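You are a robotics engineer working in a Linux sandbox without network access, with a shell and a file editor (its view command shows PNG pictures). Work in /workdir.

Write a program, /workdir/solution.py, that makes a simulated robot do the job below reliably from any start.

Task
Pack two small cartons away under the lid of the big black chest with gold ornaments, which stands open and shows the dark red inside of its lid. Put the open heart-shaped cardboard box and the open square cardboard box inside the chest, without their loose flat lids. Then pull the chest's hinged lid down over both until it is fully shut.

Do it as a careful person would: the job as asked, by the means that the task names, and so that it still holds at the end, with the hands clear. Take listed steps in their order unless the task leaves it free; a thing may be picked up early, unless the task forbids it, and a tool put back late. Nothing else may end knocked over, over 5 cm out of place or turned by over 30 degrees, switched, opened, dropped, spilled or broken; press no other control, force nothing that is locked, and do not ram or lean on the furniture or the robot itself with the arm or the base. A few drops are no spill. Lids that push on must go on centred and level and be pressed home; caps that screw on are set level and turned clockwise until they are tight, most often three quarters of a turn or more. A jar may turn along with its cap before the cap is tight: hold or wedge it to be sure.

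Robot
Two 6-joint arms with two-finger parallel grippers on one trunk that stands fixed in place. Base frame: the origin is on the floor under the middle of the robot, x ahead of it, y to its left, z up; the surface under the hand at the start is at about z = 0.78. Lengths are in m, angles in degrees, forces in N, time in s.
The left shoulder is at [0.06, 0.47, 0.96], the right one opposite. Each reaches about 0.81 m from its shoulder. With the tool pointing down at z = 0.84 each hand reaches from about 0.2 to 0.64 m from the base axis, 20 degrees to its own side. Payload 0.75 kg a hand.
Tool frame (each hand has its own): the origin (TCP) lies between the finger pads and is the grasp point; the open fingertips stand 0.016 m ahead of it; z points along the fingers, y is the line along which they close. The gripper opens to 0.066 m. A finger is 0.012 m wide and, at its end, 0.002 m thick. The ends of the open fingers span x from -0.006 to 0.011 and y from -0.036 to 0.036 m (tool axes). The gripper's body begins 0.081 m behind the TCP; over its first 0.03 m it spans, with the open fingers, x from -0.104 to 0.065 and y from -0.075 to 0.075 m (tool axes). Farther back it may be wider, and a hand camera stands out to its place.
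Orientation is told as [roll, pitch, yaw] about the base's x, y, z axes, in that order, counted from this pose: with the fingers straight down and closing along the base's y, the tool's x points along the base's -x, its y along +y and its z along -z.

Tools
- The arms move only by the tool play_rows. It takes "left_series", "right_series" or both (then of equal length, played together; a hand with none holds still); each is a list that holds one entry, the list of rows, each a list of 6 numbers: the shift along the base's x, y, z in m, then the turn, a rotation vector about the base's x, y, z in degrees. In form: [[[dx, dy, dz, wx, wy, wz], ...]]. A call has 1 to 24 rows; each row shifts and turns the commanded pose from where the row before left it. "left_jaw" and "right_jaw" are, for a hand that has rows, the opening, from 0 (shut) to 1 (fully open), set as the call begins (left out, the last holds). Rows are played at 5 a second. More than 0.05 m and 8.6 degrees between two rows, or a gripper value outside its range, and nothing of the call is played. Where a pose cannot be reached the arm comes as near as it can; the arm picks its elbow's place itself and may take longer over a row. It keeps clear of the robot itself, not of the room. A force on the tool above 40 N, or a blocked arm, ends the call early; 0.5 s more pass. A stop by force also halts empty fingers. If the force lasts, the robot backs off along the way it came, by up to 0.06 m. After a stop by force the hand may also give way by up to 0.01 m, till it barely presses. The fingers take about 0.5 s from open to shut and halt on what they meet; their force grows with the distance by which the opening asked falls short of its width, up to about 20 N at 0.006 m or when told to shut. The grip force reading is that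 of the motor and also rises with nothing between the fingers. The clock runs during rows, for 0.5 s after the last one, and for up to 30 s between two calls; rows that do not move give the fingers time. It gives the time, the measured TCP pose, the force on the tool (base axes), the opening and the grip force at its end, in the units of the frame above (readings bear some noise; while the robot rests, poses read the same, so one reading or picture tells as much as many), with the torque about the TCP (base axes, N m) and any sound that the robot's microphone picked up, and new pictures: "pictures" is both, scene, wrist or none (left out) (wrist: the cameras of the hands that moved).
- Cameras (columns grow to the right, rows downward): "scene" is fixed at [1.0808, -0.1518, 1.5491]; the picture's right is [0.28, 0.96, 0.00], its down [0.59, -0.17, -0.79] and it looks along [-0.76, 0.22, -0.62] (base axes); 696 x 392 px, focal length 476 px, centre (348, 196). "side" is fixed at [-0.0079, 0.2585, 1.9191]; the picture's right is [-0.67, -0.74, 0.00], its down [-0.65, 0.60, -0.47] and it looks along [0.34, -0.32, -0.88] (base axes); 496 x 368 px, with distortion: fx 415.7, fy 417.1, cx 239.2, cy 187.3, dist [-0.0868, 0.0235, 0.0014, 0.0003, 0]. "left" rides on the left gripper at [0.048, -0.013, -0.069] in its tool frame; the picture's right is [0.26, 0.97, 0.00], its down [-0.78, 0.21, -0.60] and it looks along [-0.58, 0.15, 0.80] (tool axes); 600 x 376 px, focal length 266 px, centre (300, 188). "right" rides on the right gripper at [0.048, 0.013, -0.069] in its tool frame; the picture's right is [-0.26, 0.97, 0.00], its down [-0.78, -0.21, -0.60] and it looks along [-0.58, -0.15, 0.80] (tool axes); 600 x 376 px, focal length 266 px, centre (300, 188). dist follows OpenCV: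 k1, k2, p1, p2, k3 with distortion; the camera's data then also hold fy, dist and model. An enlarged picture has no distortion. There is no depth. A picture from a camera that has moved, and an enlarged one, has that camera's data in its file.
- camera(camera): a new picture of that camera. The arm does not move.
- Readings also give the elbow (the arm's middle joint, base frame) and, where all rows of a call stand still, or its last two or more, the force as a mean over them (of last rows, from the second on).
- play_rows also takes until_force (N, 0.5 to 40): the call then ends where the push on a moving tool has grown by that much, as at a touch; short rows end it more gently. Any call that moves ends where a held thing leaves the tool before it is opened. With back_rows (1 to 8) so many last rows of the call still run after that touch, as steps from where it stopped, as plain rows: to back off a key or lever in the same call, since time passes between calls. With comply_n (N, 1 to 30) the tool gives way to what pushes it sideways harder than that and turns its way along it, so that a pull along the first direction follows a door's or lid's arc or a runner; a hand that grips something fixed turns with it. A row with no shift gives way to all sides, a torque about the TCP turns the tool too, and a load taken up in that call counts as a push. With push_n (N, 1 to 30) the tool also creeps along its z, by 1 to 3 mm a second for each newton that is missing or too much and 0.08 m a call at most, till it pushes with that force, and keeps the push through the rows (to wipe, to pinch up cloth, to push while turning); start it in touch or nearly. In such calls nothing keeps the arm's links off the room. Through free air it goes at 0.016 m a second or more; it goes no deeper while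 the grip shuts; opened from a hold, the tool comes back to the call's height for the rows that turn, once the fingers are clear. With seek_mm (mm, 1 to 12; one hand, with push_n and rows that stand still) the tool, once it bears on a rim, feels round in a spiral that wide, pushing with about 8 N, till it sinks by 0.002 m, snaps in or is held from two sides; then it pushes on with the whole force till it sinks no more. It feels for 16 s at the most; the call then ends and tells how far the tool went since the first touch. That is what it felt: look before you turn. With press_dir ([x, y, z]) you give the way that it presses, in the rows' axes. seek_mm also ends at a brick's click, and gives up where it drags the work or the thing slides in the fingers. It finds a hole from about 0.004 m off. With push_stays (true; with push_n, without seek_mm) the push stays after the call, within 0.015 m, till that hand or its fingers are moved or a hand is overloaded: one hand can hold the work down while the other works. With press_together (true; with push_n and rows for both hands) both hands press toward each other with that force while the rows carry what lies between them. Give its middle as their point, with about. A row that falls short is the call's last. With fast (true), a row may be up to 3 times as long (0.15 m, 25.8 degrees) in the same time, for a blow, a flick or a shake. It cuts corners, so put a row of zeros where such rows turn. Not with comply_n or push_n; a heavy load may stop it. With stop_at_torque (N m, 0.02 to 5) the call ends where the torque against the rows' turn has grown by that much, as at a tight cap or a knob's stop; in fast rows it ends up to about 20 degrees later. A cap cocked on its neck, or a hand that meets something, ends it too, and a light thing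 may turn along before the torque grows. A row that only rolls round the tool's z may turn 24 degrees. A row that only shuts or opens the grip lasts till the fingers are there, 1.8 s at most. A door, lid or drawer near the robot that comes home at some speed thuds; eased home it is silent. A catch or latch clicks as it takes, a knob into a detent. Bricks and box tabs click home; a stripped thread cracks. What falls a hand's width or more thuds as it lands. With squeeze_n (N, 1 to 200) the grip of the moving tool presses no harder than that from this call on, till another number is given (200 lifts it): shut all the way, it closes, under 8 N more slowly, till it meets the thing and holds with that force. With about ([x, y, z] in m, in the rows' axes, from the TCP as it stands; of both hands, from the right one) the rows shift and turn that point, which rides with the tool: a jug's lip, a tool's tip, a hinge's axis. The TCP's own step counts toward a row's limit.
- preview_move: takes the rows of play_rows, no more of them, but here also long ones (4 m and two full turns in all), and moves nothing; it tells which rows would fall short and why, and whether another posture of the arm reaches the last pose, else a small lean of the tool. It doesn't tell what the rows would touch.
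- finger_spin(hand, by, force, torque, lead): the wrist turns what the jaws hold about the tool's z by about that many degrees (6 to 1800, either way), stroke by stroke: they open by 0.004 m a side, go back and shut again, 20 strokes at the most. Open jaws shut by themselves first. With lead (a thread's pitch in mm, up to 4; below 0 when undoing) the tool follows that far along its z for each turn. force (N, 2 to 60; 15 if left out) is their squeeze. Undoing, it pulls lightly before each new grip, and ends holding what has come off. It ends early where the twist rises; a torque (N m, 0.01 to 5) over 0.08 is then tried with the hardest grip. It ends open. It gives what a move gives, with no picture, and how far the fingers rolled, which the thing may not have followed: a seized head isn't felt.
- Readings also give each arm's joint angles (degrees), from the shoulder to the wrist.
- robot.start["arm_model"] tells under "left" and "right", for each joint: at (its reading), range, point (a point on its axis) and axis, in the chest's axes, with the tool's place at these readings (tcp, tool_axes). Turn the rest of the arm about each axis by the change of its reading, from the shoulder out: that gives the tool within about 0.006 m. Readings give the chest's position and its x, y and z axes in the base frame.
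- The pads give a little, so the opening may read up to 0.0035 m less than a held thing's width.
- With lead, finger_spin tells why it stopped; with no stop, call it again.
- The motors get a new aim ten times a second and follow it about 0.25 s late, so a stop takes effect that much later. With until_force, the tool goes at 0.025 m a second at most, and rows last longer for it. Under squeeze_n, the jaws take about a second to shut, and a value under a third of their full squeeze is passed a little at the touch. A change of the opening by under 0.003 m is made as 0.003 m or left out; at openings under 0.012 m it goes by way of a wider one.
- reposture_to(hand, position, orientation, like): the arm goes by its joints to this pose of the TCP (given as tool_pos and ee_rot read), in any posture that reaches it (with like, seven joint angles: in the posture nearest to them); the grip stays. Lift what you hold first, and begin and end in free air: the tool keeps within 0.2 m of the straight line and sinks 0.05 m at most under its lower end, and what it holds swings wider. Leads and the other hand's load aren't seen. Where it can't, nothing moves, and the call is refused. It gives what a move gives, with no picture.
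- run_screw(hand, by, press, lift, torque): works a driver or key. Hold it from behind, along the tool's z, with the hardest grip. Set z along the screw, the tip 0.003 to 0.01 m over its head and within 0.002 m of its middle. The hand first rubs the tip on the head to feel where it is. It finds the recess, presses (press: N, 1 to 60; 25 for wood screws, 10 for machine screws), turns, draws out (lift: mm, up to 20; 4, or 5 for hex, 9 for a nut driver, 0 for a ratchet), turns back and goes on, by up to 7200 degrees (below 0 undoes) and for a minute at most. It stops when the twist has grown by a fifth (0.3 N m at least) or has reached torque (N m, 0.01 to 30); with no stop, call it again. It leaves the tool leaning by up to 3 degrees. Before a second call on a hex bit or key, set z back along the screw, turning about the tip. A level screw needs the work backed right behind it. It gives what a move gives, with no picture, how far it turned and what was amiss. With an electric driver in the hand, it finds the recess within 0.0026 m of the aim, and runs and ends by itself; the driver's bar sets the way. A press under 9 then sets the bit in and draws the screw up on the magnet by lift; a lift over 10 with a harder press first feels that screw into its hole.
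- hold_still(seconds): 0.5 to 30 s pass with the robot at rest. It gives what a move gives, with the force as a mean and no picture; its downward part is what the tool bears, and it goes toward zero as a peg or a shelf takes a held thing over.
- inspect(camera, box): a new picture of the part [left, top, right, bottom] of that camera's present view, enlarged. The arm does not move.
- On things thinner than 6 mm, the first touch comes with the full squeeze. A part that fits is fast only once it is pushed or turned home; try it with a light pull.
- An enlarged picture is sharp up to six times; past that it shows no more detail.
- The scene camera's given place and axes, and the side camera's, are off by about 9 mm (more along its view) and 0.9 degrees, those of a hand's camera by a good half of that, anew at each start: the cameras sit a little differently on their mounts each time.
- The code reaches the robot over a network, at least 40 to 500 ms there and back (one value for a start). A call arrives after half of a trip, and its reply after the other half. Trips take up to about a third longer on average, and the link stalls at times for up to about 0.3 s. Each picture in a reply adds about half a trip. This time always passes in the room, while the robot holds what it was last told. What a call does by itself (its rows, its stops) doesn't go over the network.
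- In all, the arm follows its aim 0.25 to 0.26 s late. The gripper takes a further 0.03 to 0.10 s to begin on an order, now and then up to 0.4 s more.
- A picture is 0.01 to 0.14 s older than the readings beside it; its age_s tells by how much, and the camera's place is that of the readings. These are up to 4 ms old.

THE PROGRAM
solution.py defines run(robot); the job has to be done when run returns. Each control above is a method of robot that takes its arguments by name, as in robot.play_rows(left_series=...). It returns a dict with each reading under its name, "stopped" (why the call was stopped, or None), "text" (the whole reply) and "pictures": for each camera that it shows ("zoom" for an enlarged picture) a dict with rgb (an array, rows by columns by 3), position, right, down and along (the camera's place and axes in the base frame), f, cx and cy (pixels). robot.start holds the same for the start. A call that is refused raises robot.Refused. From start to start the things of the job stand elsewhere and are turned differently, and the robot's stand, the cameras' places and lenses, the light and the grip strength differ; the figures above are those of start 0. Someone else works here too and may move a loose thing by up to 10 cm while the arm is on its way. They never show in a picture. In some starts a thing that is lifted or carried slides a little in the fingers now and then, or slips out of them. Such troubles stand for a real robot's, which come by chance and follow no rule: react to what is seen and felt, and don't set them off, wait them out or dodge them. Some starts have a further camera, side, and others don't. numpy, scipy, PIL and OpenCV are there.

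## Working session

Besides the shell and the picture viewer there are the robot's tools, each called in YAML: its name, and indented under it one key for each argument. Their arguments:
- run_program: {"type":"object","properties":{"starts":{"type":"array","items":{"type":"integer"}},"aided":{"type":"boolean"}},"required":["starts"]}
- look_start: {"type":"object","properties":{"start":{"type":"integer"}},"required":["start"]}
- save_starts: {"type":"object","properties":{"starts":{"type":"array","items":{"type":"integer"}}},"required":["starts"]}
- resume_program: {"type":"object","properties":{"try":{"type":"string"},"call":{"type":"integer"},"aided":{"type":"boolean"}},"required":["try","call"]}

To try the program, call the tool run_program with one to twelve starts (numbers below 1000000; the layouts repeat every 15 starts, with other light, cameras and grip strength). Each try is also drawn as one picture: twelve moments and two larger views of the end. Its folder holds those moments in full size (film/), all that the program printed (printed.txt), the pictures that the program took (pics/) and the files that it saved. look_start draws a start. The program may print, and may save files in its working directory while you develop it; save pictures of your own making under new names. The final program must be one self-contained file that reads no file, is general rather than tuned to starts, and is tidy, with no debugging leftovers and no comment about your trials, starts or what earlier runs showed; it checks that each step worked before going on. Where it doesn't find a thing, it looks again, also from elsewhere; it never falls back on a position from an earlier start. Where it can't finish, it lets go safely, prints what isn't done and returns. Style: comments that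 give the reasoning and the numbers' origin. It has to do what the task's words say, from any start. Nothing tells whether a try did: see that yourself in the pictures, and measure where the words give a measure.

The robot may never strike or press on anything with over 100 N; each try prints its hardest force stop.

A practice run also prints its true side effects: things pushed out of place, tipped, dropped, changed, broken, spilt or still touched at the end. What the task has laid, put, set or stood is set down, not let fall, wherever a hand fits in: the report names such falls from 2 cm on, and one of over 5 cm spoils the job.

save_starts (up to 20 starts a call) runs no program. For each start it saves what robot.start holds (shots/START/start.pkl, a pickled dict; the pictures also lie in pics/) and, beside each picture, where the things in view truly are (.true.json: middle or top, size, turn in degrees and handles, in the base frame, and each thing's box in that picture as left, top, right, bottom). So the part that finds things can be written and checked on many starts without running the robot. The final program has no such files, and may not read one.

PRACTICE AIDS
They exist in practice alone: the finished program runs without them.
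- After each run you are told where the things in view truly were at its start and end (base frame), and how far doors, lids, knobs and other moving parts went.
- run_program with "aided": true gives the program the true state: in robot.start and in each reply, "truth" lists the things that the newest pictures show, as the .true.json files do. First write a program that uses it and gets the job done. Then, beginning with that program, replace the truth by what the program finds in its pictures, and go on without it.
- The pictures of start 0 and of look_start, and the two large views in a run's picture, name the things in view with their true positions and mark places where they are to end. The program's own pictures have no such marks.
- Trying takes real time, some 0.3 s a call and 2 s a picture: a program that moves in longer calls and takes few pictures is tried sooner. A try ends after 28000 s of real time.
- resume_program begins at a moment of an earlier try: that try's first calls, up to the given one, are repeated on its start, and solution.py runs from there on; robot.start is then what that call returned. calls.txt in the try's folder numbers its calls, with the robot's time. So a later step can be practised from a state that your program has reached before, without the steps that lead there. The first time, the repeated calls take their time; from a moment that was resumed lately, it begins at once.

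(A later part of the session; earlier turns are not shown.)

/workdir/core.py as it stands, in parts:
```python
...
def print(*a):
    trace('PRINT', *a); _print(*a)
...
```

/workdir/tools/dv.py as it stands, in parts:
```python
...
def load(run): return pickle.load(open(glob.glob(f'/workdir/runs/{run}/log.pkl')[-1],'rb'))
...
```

```bash
cd /workdir && ls runs runs/* | head -60; for f in ed tr calls pics fstat tplan replay; do echo "## $f"; cat tools/$f.py; done
```

```text
runs:
002_start13
002_start9
003_start1
003_start3
004_start13
005_start13
006_start9
007_start3
008_start3
008_start8
009_start15
009_start16
009_start17
009_start18
009_start19
009_start20
009_start21
009_start22
010_start23
010_start24
010_start25
010_start26
010_start27
010_start28
010_start29
011_start33
012_start33
013_start33
014_start30
014_start34
014_start35
014_start42
015_start45
015_start49
015_start50
015_start57

runs/002_start13:
calls.txt
film
film.png
log.pkl
pics
printed.txt
solution.py

runs/002_start9:
calls.txt
film
film.png
log.pkl
pics
printed.txt
solution.py

runs/003_start1:
calls.txt
film
film.png
## ed
def sub(path,a,b):
    path='/workdir/parts/'+path; s=open(path).read(); assert s.count(a)==1,(path,a,s.count(a)); open(path,'w').write(s.replace(a,b))
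def between(path,a,b,new):
    """replaces from the start of a up to (not including) b"""
    path='/workdir/parts/'+path; s=open(path).read(); assert s.count(a)==1,(path,a,s.count(a)); i=s.index(a); j=len(s) if b is None else s.index(b,i); open(path,'w').write(s[:i]+new+s[j:])
## tr
"""tr.py RUN [from to] [pattern]: the trace without its routine lines"""
import sys,re,glob
a,b=(int(sys.argv[2]),int(sys.argv[3])) if len(sys.argv)>3 else (0,9999)
pat=sys.argv[4] if len(sys.argv)>4 else (sys.argv[2] if len(sys.argv)==3 else None)
for l in open(glob.glob(f'/workdir/runs/*{sys.argv[1]}/trace.txt')[-1]):
    m=re.match(r'\[(\d+)\] (.*)',l)
    if not m or not a<=int(m[1])<=b: continue
    t=m[2]
    if pat:
        if re.search(pat,t): print(re.sub(r' +',' ',l.rstrip())[:150])
        continue
    if t.startswith('  carton'): continue
    if t.startswith('load'):
        v=[float(x) for x in re.findall(r'-?\d+\.\d*',t)]
        if max(map(abs,v[:6]))<1 and v[6]>0.62: continue
    print(re.sub(r' +',' ',l.rstrip())[:150])
## calls
from dv import *
import core; from core import nudged,difference,DEG
L=load(sys.argv[1]); a,b=int(sys.argv[2]),int(sys.argv[3]); cmd={h:reading(L[0][2],h) for h in('left','right')}
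for i in range(1,min(b+1,len(L))):
    n,k,o=L[i]; hs=[h for h in('left','right') if h+'_series' in k]
    for h in hs:
        before=cmd[h]
        for r in k[h+'_series'][0]: cmd[h]=nudged(cmd[h],np.r_[r[:3],np.array(r[3:])*DEG])
        if o['stopped']: cmd[h]=reading(o,h)
    if i>=a:
        d=difference(cmd[h],reading(o,h)); f=lambda x,p=0:' '.join(f'{v:.{p}f}' for v in x)
        print(i,h[0],len(k[h+'_series'][0]),'p',f(np.array(o[h+'_tool_pos'])*1000,1),'| ask',f((cmd[h]-before)[:3,3]*1000),'| lag',f(d[:3]*1000),'/',f(d[3:]/DEG,1),'| F',f(o[h+'_contact_force']),'| w',o[h+'_gripper_width'],('| q '+f(o[h+'_joint angles'])) if 'q' in sys.argv else '')
## pics
"""pics.py RUN from to [scale] [cols] : wrist pictures of these calls"""
from dv import *
L=load(sys.argv[1]); a,b=int(sys.argv[2]),int(sys.argv[3]); sc=float(sys.argv[4]) if len(sys.argv)>4 else 0.7
ims=[label(base(p['rgb'],sc,0.55),f'{i} {h[0]}') for i in range(a,min(b+1,len(L))) for h,p in L[i][2].get('pictures',{}).items() if h in('left','right')]
import os
if os.path.exists('/workdir/out/m1.png'): os.remove('/workdir/out/m1.png')
sheet(ims,int(sys.argv[5]) if len(sys.argv)>5 else 4)
## fstat
from dv import *
import os
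for run in sorted(os.listdir('/workdir/runs')):
    if run<sys.argv[1] or not os.path.exists(f'/workdir/runs/{run}/log.pkl'): continue
    L=load(run); s=run
    for h in('left','right'):
        D=np.array([(np.linalg.norm(o[h+'_contact_force']),o[h+'_joint angles'][3]) for n,k,o in L[1:] if h+'_series' in k and k[h+'_series']])
        if len(D): s+=f' | {h[0]} Fmax {D[:,0].max():.0f} at {D[D[:,0].argmax(),1]:.0f}, min elbow {D[:,1].min():.0f}, tau {np.percentile((D[:,0]*np.sin(np.radians(D[:,1]/2))*.3)[D[:,1]<62],90) if (D[:,1]<62).any() else 0:.1f}'
    print(s,sum(bool(o['stopped']) for n,k,o in L[1:]))
## tplan
from dv import *
import core; from core import *
class R: pass
for n in (0,2,3,4,5,9,10,12):
    r=R(); r.start=pickle.load(open(f'/workdir/shots/{n}/start.pkl','rb')); T=layout(n); J=Job(r); t=time.time()
    J.chest.place[:]=*T['black chest']['centre'][:2],0; J.chest.found=True; line=f"{n} chest {J.chest.place[:2]}"
    for c,nm in zip(J.cartons,('heart box','square box')):
        y=T[nm]['yaw']*DEG; p=np.array(T[nm]['centre'][:2])+(0.0054*np.array([-np.sin(y),np.cos(y)]) if nm[0]=='h' else 0); c.place[:]=*p,y; c.found=True
    for c in J.cartons:
        try: m,a,g=J.plan(c)
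        except Mishap as e: line+=' FAIL'; continue
        m2,S=J.placing(a,c,inverse(g)); S=J.chest.pose@S; P=S@g; lean=np.arctan2(g[2,0],-g[2,2])/DEG
        line+=f" | {a.name[0]} m{m*1000:.1f} pick{J.pick_merit(a,c,g)*1000:.1f} put{m2*1000:.1f} lean{lean:.0f} roll{a.wrist_angles(c.pose@g)[1]/DEG:.0f}>{a.wrist_angles(P)[1]/DEG:.0f} at{np.round(apply(inverse(J.chest.pose),S[:3,3])*1000)} z{(g[2,3]-c.height)*1000:.0f}"
        c.place[:]=*S[:2,3],yaw_of(S); c.z=TABLE_Z+CHEST_FLOOR
    print(line,[round(float(np.linalg.norm(a.wrist_offset(J.lid_grip(a,LID_OPEN,.03,0,.012)))),3) for a in J.arms],round(time.time()-t,1))
## replay
"""replay.py RUN [calls to draw...] : replays a logged run offline with the present core and draws the fits made at these calls"""
from dv import *
import core
class Done(Exception): pass
class Replay:
    Refused=RuntimeError
    def __init__(s,L): s.L=L; s.i=0; s.start=L[0][2]
    def __getattr__(s,n):
        def g(**k):
            s.i+=1
            if s.i>=len(s.L) or s.i>s.last: raise Done
            return s.L[s.i][2]
        return g
def replay(run,want=(),last=999,scale=1.0,every=False):
    L=load(run); r=Replay(L); r.last=last; ims={}; al=core.align; vi=core.View.__init__
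    def init(s,p,*a): vi(s,p,*a); s.rgb=p['rgb']; s.call=r.i
    def spy(views,project,cov,span):
        x,c,sup=al(views,project,cov,span); v=views[-1]
        if v.call in want:
            key=(v.call,id(v))
            if key not in ims: ims[key]=label(outline(base(v.rgb,scale),v.free),v.call)
            if every or np.nanmean(sup)>0.4: lines(ims[key],project(v,x),sup[-len(project(v,x)):],scale)
        return x,c,sup
    core.align=spy; core.View.__init__=init; core.TRACE.clear(); pr=core._print; core._print=lambda *a:None
    try: core.run(r)
    except Done: pass
    finally: core.align=al; core.View.__init__=vi; core._print=pr
    for c in want:
        if not any(k[0]==c for k in ims):
            for h,p in L[c][2].get('pictures',{}).items(): ims[c,h]=label(base(p['rgb'],scale),c)
    return [ims[k] for k in sorted(ims,key=lambda k:k[0])]
if __name__=='__main__':
    want=[int(a) for a in sys.argv[2:] if a.isdigit()]; sc=[float(a) for a in sys.argv[2:] if '.' in a]
    ims=replay(sys.argv[1],want,max(want) if want else 999,sc[0] if sc else 1.0,'all' in sys.argv)
    if want: sheet(ims,2 if (sc and sc[0]>1) or len(ims)==4 else 3)
    if 'trace' in sys.argv or not want: print('\n'.join(core.TRACE))
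```

```bash
cd /workdir/tools && python tr.py 015_start49 "STOP|PRINT|plan|placing" ; python tr.py 015_start57 "STOP|PRINT|plan|placing"; python fstat.py 013; cat dv.py | head -40
```

```text
[2] plan left -0.000 [ 0.022 -0.013 0.026] 6.000
[4] plan left -0.000 [ 0.022 -0.013 0.026] 6.000
[24] placing 0.002 [-0.009 0.048 0.006] -150.000
[47] PRINT The heart-shaped box stands in the chest.
[47] plan right 0.009 [0. 0.035 0.028] 0.000
[49] plan right 0.009 [0. 0.035 0.028] 0.000
[69] placing 0.010 [ 0.027 -0.036 0.006] 75.000
[76] STOPPED stopped in row 3 (right hand): the force on the tool passed its limit at 40 N (the readings are from after the stop); the commanded pose 
[76] PRINT Trying again: a move was stopped (stopped in row 3 (right hand): the force on the tool passed its limit at 40 N (the readings are from afte
[97] plan right 0.009 [0. 0.035 0.028] 0.000
[98] plan right 0.009 [0. 0.035 0.028] 0.000
[118] placing 0.008 [ 0.027 -0.036 0.006] 60.000
[141] PRINT The square box stands in the chest.
[176] PRINT The lid is shut.
[2] plan left 0.006 [-0.025 -0.009 0.02 ] 12.000
[4] plan left 0.006 [-0.025 -0.009 0.02 ] 12.000
[24] placing 0.008 [-0.033 0.048 0.006] 165.000
[40] PRINT Trying again: the left hand does not follow.
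[41] PRINT Trying again: the left hand does not follow.
[42] PRINT Trying again: the left hand does not follow.
[43] PRINT Trying again: the left hand does not follow.
[44] PRINT Trying again: the left hand does not follow.
[45] PRINT Trying again: the left hand does not follow.
[45] PRINT Not done: the heart-shaped box could not be packed.
013_start33 | l Fmax 32 at 41, min elbow 39, tau 3.1 | r Fmax 35 at 35, min elbow 31, tau 3.6 0
014_start30 | l Fmax 31 at 34, min elbow 34, tau 2.9 | r Fmax 19 at 78, min elbow 78, tau 0.0 1
014_start34 | l Fmax 38 at 37, min elbow 36, tau 3.5 | r Fmax 37 at 34, min elbow 30, tau 3.9 0
014_start35 | l Fmax 39 at 129, min elbow 51, tau 3.4 | r Fmax 37 at 32, min elbow 23, tau 3.0 0
014_start42 | l Fmax 32 at 39, min elbow 35, tau 3.7 | r Fmax 38 at 37, min elbow 35, tau 3.6 0
015_start45 | l Fmax 36 at 36, min elbow 32, tau 3.0 | r Fmax 31 at 48, min elbow 43, tau 3.4 0
015_start49 | l Fmax 39 at 37, min elbow 35, tau 3.5 | r Fmax 37 at 30, min elbow 25, tau 3.7 1
015_start50 | l Fmax 22 at 80, min elbow 68, tau 0.0 | r Fmax 38 at 32, min elbow 26, tau 3.0 0
015_start57 | l Fmax 39 at 34, min elbow 30, tau 2.9 | r Fmax 17 at 79, min elbow 79, tau 0.0 0
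import sys,pickle,time; sys.path.insert(0,'/workdir')
import numpy as np, cv2
from devlib import truth
def base(rgb,scale=1.5,gamma=0.6):
    im=(255*(rgb[...,::-1]/255)**gamma).astype(np.uint8); return cv2.resize(im,None,fx=scale,fy=scale,interpolation=cv2.INTER_CUBIC)
def lines(im,ends,sup=None,scale=1.5,col=(0,255,0)):
    for k,(a,b) in enumerate(ends):
        if np.abs(np.r_[a,b]).max()>3000: continue
        c=col
        if sup is not None:
            if np.isnan(sup[k]): continue
            c=col if sup[k]>0.3 else (255,0,255)
        a,b=a+0.2*(b-a),a+0.8*(b-a)
        cv2.line(im,tuple((((a+.5)*scale-.5)*16).astype(int)),tuple((((b+.5)*scale-.5)*16).astype(int)),c,1,cv2.LINE_AA,4)
    return im
def outline(im,free):
    m=cv2.resize((free<0.5).astype(np.uint8),im.shape[1::-1],interpolation=cv2.INTER_NEAREST)
    cv2.drawContours(im,cv2.findContours(m,cv2.RETR_LIST,cv2.CHAIN_APPROX_SIMPLE)[0],-1,(255,255,0),1); return im
def sheet(ims,cols,path='/workdir/out/m1.png'):
    H=max(i.shape[0] for i in ims);W=max(i.shape[1] for i in ims); rows=(len(ims)+cols-1)//cols
    M=np.zeros((rows*H,cols*W,3),np.uint8)
    for k,i in enumerate(ims): M[k//cols*H:k//cols*H+i.shape[0],k%cols*W:k%cols*W+i.shape[1]]=i
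    cv2.imwrite(path,M)
def label(im,t): cv2.putText(im,str(t),(3,14),0,0.5,(0,255,255),1); return im
import glob,json
from scipy.spatial.transform import Rotation as _R
def reading(o,h):
    T=np.eye(4); T[:3,:3]=_R.from_euler('xyz',o[h+'_ee_rot'],degrees=True).as_matrix(); T[:3,3]=o[h+'_tool_pos']; return T@np.diag([-1.,1,-1,1])
def campose(p):
    T=np.eye(4); u,_,vt=np.linalg.svd(np.array([p['right'],p['down'],p['along']]).T); T[:3,:3]=u@vt; T[:3,3]=p['position']; return T
def load(run): return pickle.load(open(glob.glob(f'/workdir/runs/{run}/log.pkl')[-1],'rb'))
def layout(n):
    T={}
    for f in glob.glob(f'/workdir/shots/{n%15}/pics/*.true.json'):
        for t in json.load(open(f))['things']:
            if 'centre' in t: T[t['name']]=t
    return T
```

```bash
cd /workdir/tools && python calls.py 015_start49 70 80 q; python - <<'E'
from dv import *
L=load('015_start49'); print(L[76][2]['text']); print(L[76][2]['stopped'])
L=load('014_start30')
for i,(n,k,o) in enumerate(L[1:],1):
    if o['stopped']: print(i,o['stopped'])
E
python calls.py 015_start57 32 42 q
```

```text
70 r 14 p 464.3 -79.0 951.8 | ask 25 223 -8 | lag 2 3 1 / 0.1 -1.7 0.4 | F -26 -24 -8 | w 0.001 | q 44 52 0 28 1 102 -36
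71 r 3 p 465.7 -78.7 926.1 | ask 2 1 -15 | lag 3 3 11 / 0.6 -2.1 0.1 | F 20 19 6 | w 0.001 | q 44 51 0 34 -0 96 -36
72 r 2 p 466.4 -78.8 921.0 | ask 1 1 2 | lag 3 4 19 / 1.0 -3.0 -0.1 | F 25 24 5 | w 0.001 | q 44 51 0 35 -1 95 -36
73 r 2 p 466.3 -78.5 921.4 | ask 0 1 8 | lag 3 5 26 / 1.7 -3.6 0.3 | F -2 -2 -9 | w 0.001 | q 44 51 0 35 -1 96 -36
74 r 2 p 467.2 -77.6 927.2 | ask 0 1 7 | lag 3 5 27 / 2.1 -3.6 0.2 | F 8 9 -5 | w 0.001 | q 44 51 0 35 -1 95 -36
75 r 1 p 467.0 -77.3 927.8 | ask 0 0 0 | lag 3 4 27 / 2.0 -3.5 0.2 | F 9 9 -4 | w 0.001 | q 44 50 0 35 -1 95 -36
76 r 3 p 467.2 -77.4 926.3 | ask -3 -4 -28 | lag 0 0 0 / -0.0 0.0 0.0 | F -20 -19 -8 | w 0.001 | q 44 50 0 36 -1 94 -36
77 r 4 p 467.8 -76.8 949.6 | ask 0 0 17 | lag -1 -1 -6 / -0.4 0.5 0.1 | F -26 -25 -9 | w 0.001 | q 44 51 0 30 -1 99 -36
78 r 2 p 467.5 -77.2 951.8 | ask -1 -1 2 | lag -1 -1 -7 / -0.5 0.6 0.2 | F -25 -25 -9 | w 0.001 | q 44 51 0 29 -1 100 -36
79 r 13 p 435.8 -300.5 949.6 | ask -32 -226 6 | lag -1 -3 2 / 1.5 -0.5 -0.4 | F 19 9 1 | w 0.001 | q 26 14 0 93 -4 74 11
80 r 4 p 434.9 -301.5 938.9 | ask -0 -0 -16 | lag -1 -2 -4 / 1.3 0.0 -0.4 | F 13 7 2 | w 0.001 | q 26 14 0 95 -4 71 11
time: 168.0
left_tool_pos: [0.276, 0.4505, 1.1172]
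left_ee_rot: [0.0, -1.2, -2.6]
left_contact_force: [1.6, -0.6, 0.9]
left_ft_torque: [0.01, 0.22, 0.03]
left_gripper_width: 0.0659
left_finger_force: 0.1
left_joint angles: [5.2, -26.5, 0.0, 104.6, 0.0, 100.8, 2.5]
left_elbow: [-0.02, 0.4772, 1.2549]
right_tool_pos: [0.4672, -0.0774, 0.9263]
right_ee_rot: [-0.7, 1.2, 80.4]
right_contact_force: [-20.4, -18.7, -7.7]
right_ft_torque: [0.17, -0.2, -0.02]
right_gripper_width: 0.001
right_finger_force: 29.7
right_joint angles: [44.4, 50.1, 0.0, 36.3, -1.4, 94.2, -36.1]
right_elbow: [0.2521, -0.2819, 1.107]
right joints allow a turn about the tool's z of: [210.0, -130.0]
chest position: [0.0002, 0.0001, 0.9603]
chest axes: [[1.0, 0.0, 0.0], [0.0, 1.0, 0.0], [0.0, 0.0, 1.0]]
stops so far: 1, the hardest at 40 N
stopped in row 3 (right hand): the force on the tool passed its limit at 40 N (the readings are from after the stop); the commanded pose is now the measured one
stopped in row 3 (right hand): the force on the tool passed its limit at 40 N (the readings are from after the stop); the commanded pose is now the measured one
35 stopped in row 7 (left hand): the held thing left the tool; the commanded pose is now the measured one
32 l 2 p 465.8 99.2 852.6 | ask 2 -1 -4 | lag 5 -4 1 / 0.1 -1.8 0.1 | F -24 23 -1 | w 0.0011 | q 45 60 0 32 -8 100 -23
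33 l 1 p 466.0 99.2 852.7 | ask 0 0 0 | lag 5 -4 1 / 0.1 -1.8 0.1 | F -22 22 -1 | w 0.0011 | q 45 60 0 32 -8 100 -23
34 l 4 p 467.1 98.2 836.4 | ask 0 -0 -18 | lag 4 -3 -1 / 0.8 -1.2 0.2 | F 6 -7 5 | w 0.0011 | q 45 61 0 34 -8 96 -22
35 l 3 p 465.9 100.6 825.9 | ask -1 1 -10 | lag 4 -5 0 / 0.6 -1.3 0.0 | F -17 18 2 | w 0.0011 | q 45 62 0 33 -8 97 -22
36 l 1 p 465.9 100.6 825.8 | ask 0 0 0 | lag 4 -5 0 / 0.6 -1.3 0.0 | F -16 15 2 | w 0.0011 | q 45 62 0 33 -8 97 -22
37 l 3 p 466.8 99.9 813.3 | ask 0 -2 -13 | lag 4 -6 -0 / 0.1 -1.7 -0.1 | F -10 10 6 | w 0.0011 | q 45 64 0 32 -8 97 -22
38 l 5 p 466.7 99.0 811.3 | ask 0 0 0 | lag 4 -5 2 / 0.1 -1.6 -0.0 | F -23 24 1 | w 0.0131 | q 45 64 0 32 -8 97 -22
39 l 4 p 463.6 102.1 810.0 | ask 0 0 22 | lag 7 -8 25 / -1.3 -3.0 -0.1 | F 28 -27 -5 | w 0.0131 | q 45 64 0 34 -8 96 -22
40 l 8 p 465.0 100.5 846.3 | ask 3 -3 53 | lag 9 -9 42 / -2.7 -4.4 -0.3 | F 13 -13 -6 | w 0.0131 | q 45 60 0 34 -8 98 -22
41 l 5 p 465.2 100.4 847.2 | ask 0 0 0 | lag 8 -9 41 / -2.6 -4.4 -0.3 | F 11 -12 -5 | w 0.0131 | q 45 60 0 34 -8 98 -22
42 l 5 p 465.3 100.0 847.9 | ask 0 0 0 | lag 8 -9 40 / -2.6 -4.4 -0.3 | F 11 -10 -4 | w 0.0131 | q 45 60 0 34 -8 98 -22
```

```bash
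cd /workdir/tools && for r in 015_start45 015_start50 015_start49; do python tr.py $r "^lid (20|10|4|out)|HEARD"; done; python calls.py 015_start45 122 134 q | tail -14
```

```text
[135] lid 40 [ 1.37 -0.32 -1.81] [-0.512 -0.274 -0.499]
[138] lid 20 [ 0.594 0.896 -0.465] [-0.242 0.024 -0.189]
[139] lid 10 [1.05 1.05 0.01] [ 0.167 0.224 -0.289]
[141] lid 4 [-0.61 0. -5.62] [-0.273 0.228 -0.007]
[142] lid out 0.012 7.395 17.791 0.066
[143] lid out 0.006 -13.295 17.791 0.066
[144] lid out 0.000 0.805 17.791 0.066
[145] lid out -0.008 0.205 17.791 0.066
[146] HEARD heard: thud
[115] lid 40 [ 2.67 0.25 -1.98] [ 0.042 -0.249 0.762]
[118] lid 20 [-0.024 0.072 -0.485] [-0.089 -0.006 0.412]
[119] lid 10 [-0.36 -1.14 -0.11] [-0.025 0.382 0.942]
[121] lid 4 [ 0.36 -1.29 -2.07] [0.168 0.237 0.128]
[122] lid out 0.012 3.541 10.083 0.066
[123] lid out 0.006 -5.041 10.083 0.066
[124] lid out 0.000 -0.941 10.083 0.066
[125] lid out -0.008 0.859 10.083 0.066
[126] HEARD heard: thud
[161] lid 40 [-0.33 -0.31 -1.22] [-0.358 -0.101 -0.81 ]
[164] lid 20 [ 1.24 1.14 -1.21] [ 0.078 -0.237 -0.852]
[165] lid 10 [ 0.4 1.65 -0.44] [ 1.04 0.36 -0.02]
[167] lid 4 [-0.37 1.7 -5.72] [-0.145 0.568 0.265]
[168] lid out 0.012 5.391 13.782 0.066
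[169] lid out 0.006 -5.691 13.782 0.066
[170] lid out 0.000 -7.291 13.782 0.066
[171] lid out -0.008 0.609 13.782 0.066
[172] HEARD heard: thud stops so far: 1, the hardest at 40 N
122 r 3 p 565.0 -197.1 1010.3 | ask -3 8 6 | lag 0 1 20 / 1.6 -2.9 0.6 | F 18 1 -6 | w 0.0659 | q 8 40 0 77 94 81 71
123 r 3 p 565.5 -196.5 1018.9 | ask -1 0 11 | lag -1 1 22 / 1.6 -3.2 0.8 | F 14 0 -6 | w 0.0659 | q 8 39 0 77 94 81 71
124 r 1 p 565.4 -196.5 1019.3 | ask 0 0 0 | lag -1 1 22 / 1.6 -3.2 0.8 | F 17 2 -6 | w 0.0659 | q 8 39 0 77 94 81 71
125 r 5 p 562.9 -164.5 1028.4 | ask -0 32 1 | lag 1 1 14 / 1.6 -2.3 0.8 | F -12 -4 -4 | w 0.0659 | q 12 39 0 75 95 78 72
126 r 5 p 561.5 -140.5 1030.7 | ask 2 25 -7 | lag 4 2 4 / 1.4 -0.9 0.6 | F -21 -6 1 | w 0.0659 | q 15 40 0 73 96 75 72
127 r 3 p 564.3 -131.6 1020.7 | ask 3 9 -9 | lag 4 2 5 / 1.6 -0.9 0.9 | F -21 -7 1 | w 0.0659 | q 16 42 0 72 96 74 73
128 r 5 p 559.0 -130.4 1010.2 | ask -10 0 4 | lag -0 0 19 / 1.8 -2.3 1.2 | F 18 5 -3 | w 0.0659 | q 16 42 0 75 97 74 68
129 r 7 p 541.0 -131.0 1025.0 | ask -21 -1 17 | lag -3 -0 21 / 1.8 -3.0 1.1 | F 22 7 -5 | w 0.0659 | q 16 37 0 80 98 74 61
130 r 8 p 509.7 -132.3 1030.8 | ask -29 -1 4 | lag -1 1 19 / 1.6 -2.7 1.0 | F 19 4 -5 | w 0.0659 | q 17 32 0 89 99 74 46
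131 r 8 p 485.9 -131.5 1028.1 | ask -24 1 -5 | lag -1 1 17 / 1.4 -2.7 1.1 | F 18 5 -6 | w 0.0659 | q 18 28 0 96 101 74 32
132 r 8 p 469.5 -130.9 1025.0 | ask -15 0 -4 | lag -0 0 16 / 1.3 -2.5 0.9 | F 17 5 -7 | w 0.0659 | q 19 26 0 100 102 74 20
133 r 15 p 447.8 -131.9 1014.2 | ask -22 -2 -11 | lag -1 -1 16 / 1.0 -2.3 1.3 | F 16 5 -6 | w 0.0659 | q 19 25 0 102 97 75 10
134 r 1 p 447.6 -131.9 1014.1 | ask 0 0 0 | lag -1 -1 16 / 1.0 -2.3 1.2 | F 16 6 -6 | w 0.0659 | q 19 25 0 102 97 75 10
```

```bash
cd /workdir/tools && python calls.py 015_start45 137 147 q; python calls.py 015_start50 118 127 q;  python calls.py 015_start49 164 173 q
```

```text
137 r 1 p 406.0 -134.8 984.2 | ask 0 0 0 | lag 2 -1 13 / 0.7 -2.3 0.8 | F 11 4 -5 | w 0.0659 | q 21 21 0 107 86 70 -7
138 r 11 p 390.4 -135.7 964.0 | ask -15 -0 -21 | lag 3 0 13 / 0.5 -2.2 1.0 | F 15 5 -7 | w 0.0659 | q 23 18 0 111 83 64 -16
139 r 9 p 377.1 -135.8 939.9 | ask -12 1 -24 | lag 4 1 13 / 0.6 -2.0 0.7 | F 15 4 -8 | w 0.0659 | q 25 17 0 118 88 59 -32
140 r 1 p 377.1 -135.8 939.9 | ask 0 0 0 | lag 4 1 13 / 0.6 -1.9 0.7 | F 14 5 -8 | w 0.0659 | q 25 17 0 118 88 59 -32
141 r 6 p 372.4 -136.0 930.2 | ask -5 -0 -15 | lag 3 1 7 / 0.2 -1.7 0.7 | F 8 2 -4 | w 0.0659 | q 26 17 0 121 93 57 -42
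142 r 9 p 369.4 -135.7 924.6 | ask -3 0 -13 | lag 3 1 -0 / -0.3 -0.5 0.3 | F 5 -2 3 | w 0.0659 | q 26 17 0 122 96 56 -50
143 r 6 p 366.7 -140.8 918.7 | ask -1 -6 7 | lag 5 -0 13 / 0.5 -1.7 0.4 | F 10 6 -11 | w 0.0659 | q 26 17 0 123 94 56 -48
144 r 9 p 369.0 -147.8 932.8 | ask 2 -7 13 | lag 5 -0 12 / 0.4 -2.1 0.3 | F 11 6 -10 | w 0.0659 | q 24 15 0 123 93 57 -47
145 r 5 p 369.8 -153.2 932.2 | ask -0 -6 -1 | lag 4 -1 12 / 0.4 -2.2 0.5 | F 10 6 -9 | w 0.0659 | q 23 15 0 124 93 57 -47
146 r 6 p 370.0 -161.8 936.5 | ask -1 -9 -0 | lag 3 -1 7 / 0.2 -1.8 0.8 | F 12 7 -7 | w 0.0659 | q 22 14 0 125 92 58 -48
147 r 5 p 370.0 -191.8 940.9 | ask -1 -29 4 | lag 2 -1 7 / -0.1 -1.6 0.9 | F 13 6 -5 | w 0.0659 | q 17 12 0 127 88 61 -48
118 l 10 p 405.2 190.4 980.0 | ask -15 -4 -21 | lag 1 -6 12 / -0.3 -2.5 -0.9 | F 15 -2 -7 | w 0.066 | q 14 18 0 112 81 75 -11
119 l 9 p 392.7 191.2 956.0 | ask -13 -0 -24 | lag 0 -7 12 / -0.2 -2.1 -0.6 | F 15 -0 -9 | w 0.066 | q 14 17 0 118 84 70 -27
120 l 1 p 392.6 191.2 956.0 | ask 0 0 0 | lag 0 -7 12 / -0.2 -2.1 -0.6 | F 14 -2 -8 | w 0.066 | q 14 17 0 118 84 70 -27
121 l 6 p 387.3 190.0 941.5 | ask -5 -2 -17 | lag 1 -8 10 / -0.2 -2.0 -0.9 | F 13 0 -9 | w 0.066 | q 15 17 0 122 89 66 -37
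122 l 9 p 385.0 189.3 935.6 | ask -3 -1 -9 | lag 1 -9 6 / -0.1 -1.6 -1.0 | F 9 3 -5 | w 0.066 | q 16 17 0 124 92 65 -43
123 l 5 p 383.3 190.3 934.1 | ask -0 5 4 | lag 2 -5 11 / -0.1 -1.4 -0.7 | F 12 -4 -10 | w 0.066 | q 16 17 0 124 91 65 -43
124 l 7 p 384.3 199.8 938.2 | ask 1 10 5 | lag 2 -4 12 / -0.5 -2.1 -0.7 | F 10 -5 -10 | w 0.066 | q 14 16 0 125 89 66 -41
125 l 5 p 384.8 205.5 940.0 | ask -0 7 1 | lag 1 -3 11 / -0.3 -2.4 -0.7 | F 13 -6 -10 | w 0.066 | q 13 15 0 125 89 67 -42
126 l 6 p 384.7 216.0 941.3 | ask -1 9 -1 | lag 0 -4 9 / 0.0 -1.9 -0.9 | F 12 -5 -8 | w 0.066 | q 11 15 0 126 88 68 -43
127 l 5 p 383.3 244.8 951.9 | ask -1 29 8 | lag 0 -4 7 / 0.1 -1.4 -0.8 | F 14 -3 -8 | w 0.066 | q 6 12 0 127 84 71 -42
164 r 11 p 436.9 -132.8 964.2 | ask -15 -2 -22 | lag -2 -4 8 / 2.5 -2.1 0.8 | F 20 6 -8 | w 0.0659 | q 21 27 0 96 76 70 -11
165 r 9 p 424.9 -133.4 939.8 | ask -12 1 -25 | lag -2 -2 8 / 2.8 -1.8 1.2 | F 16 5 -7 | w 0.0659 | q 22 25 0 104 81 63 -27
166 r 1 p 424.7 -133.4 939.9 | ask 0 0 0 | lag -2 -2 8 / 2.8 -1.6 1.1 | F 14 4 -8 | w 0.0659 | q 22 25 0 104 81 63 -27
167 r 6 p 419.5 -133.4 930.4 | ask -6 2 -15 | lag -2 -0 2 / 2.2 -1.1 1.5 | F 13 3 -4 | w 0.0659 | q 22 25 0 108 85 62 -38
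168 r 8 p 416.5 -132.2 922.7 | ask -3 2 -13 | lag -2 0 -3 / 1.9 -0.4 1.9 | F 10 1 -0 | w 0.0659 | q 23 24 0 110 88 60 -45
169 r 5 p 413.7 -134.4 922.4 | ask -0 -6 5 | lag 0 -3 2 / 2.0 -0.9 1.4 | F 2 2 -5 | w 0.0659 | q 23 24 0 110 87 61 -44
170 r 7 p 416.0 -143.7 920.8 | ask 3 -9 6 | lag 1 -3 10 / 2.4 -1.9 1.3 | F 13 7 -11 | w 0.0659 | q 21 24 0 110 86 62 -43
171 r 6 p 416.9 -148.8 928.7 | ask 0 -6 7 | lag 0 -4 9 / 2.3 -2.0 1.3 | F 15 8 -11 | w 0.0659 | q 20 23 0 111 85 62 -43
172 r 6 p 418.1 -158.9 931.9 | ask -0 -9 -1 | lag -2 -3 5 / 1.9 -1.4 1.4 | F 16 7 -8 | w 0.0656 | q 19 22 0 112 85 63 -44
173 r 5 p 417.9 -186.5 939.5 | ask -1 -28 6 | lag -2 -4 3 / 1.9 -1.2 1.5 | F 15 6 -7 | w 0.0656 | q 15 20 0 113 82 66 -44
```

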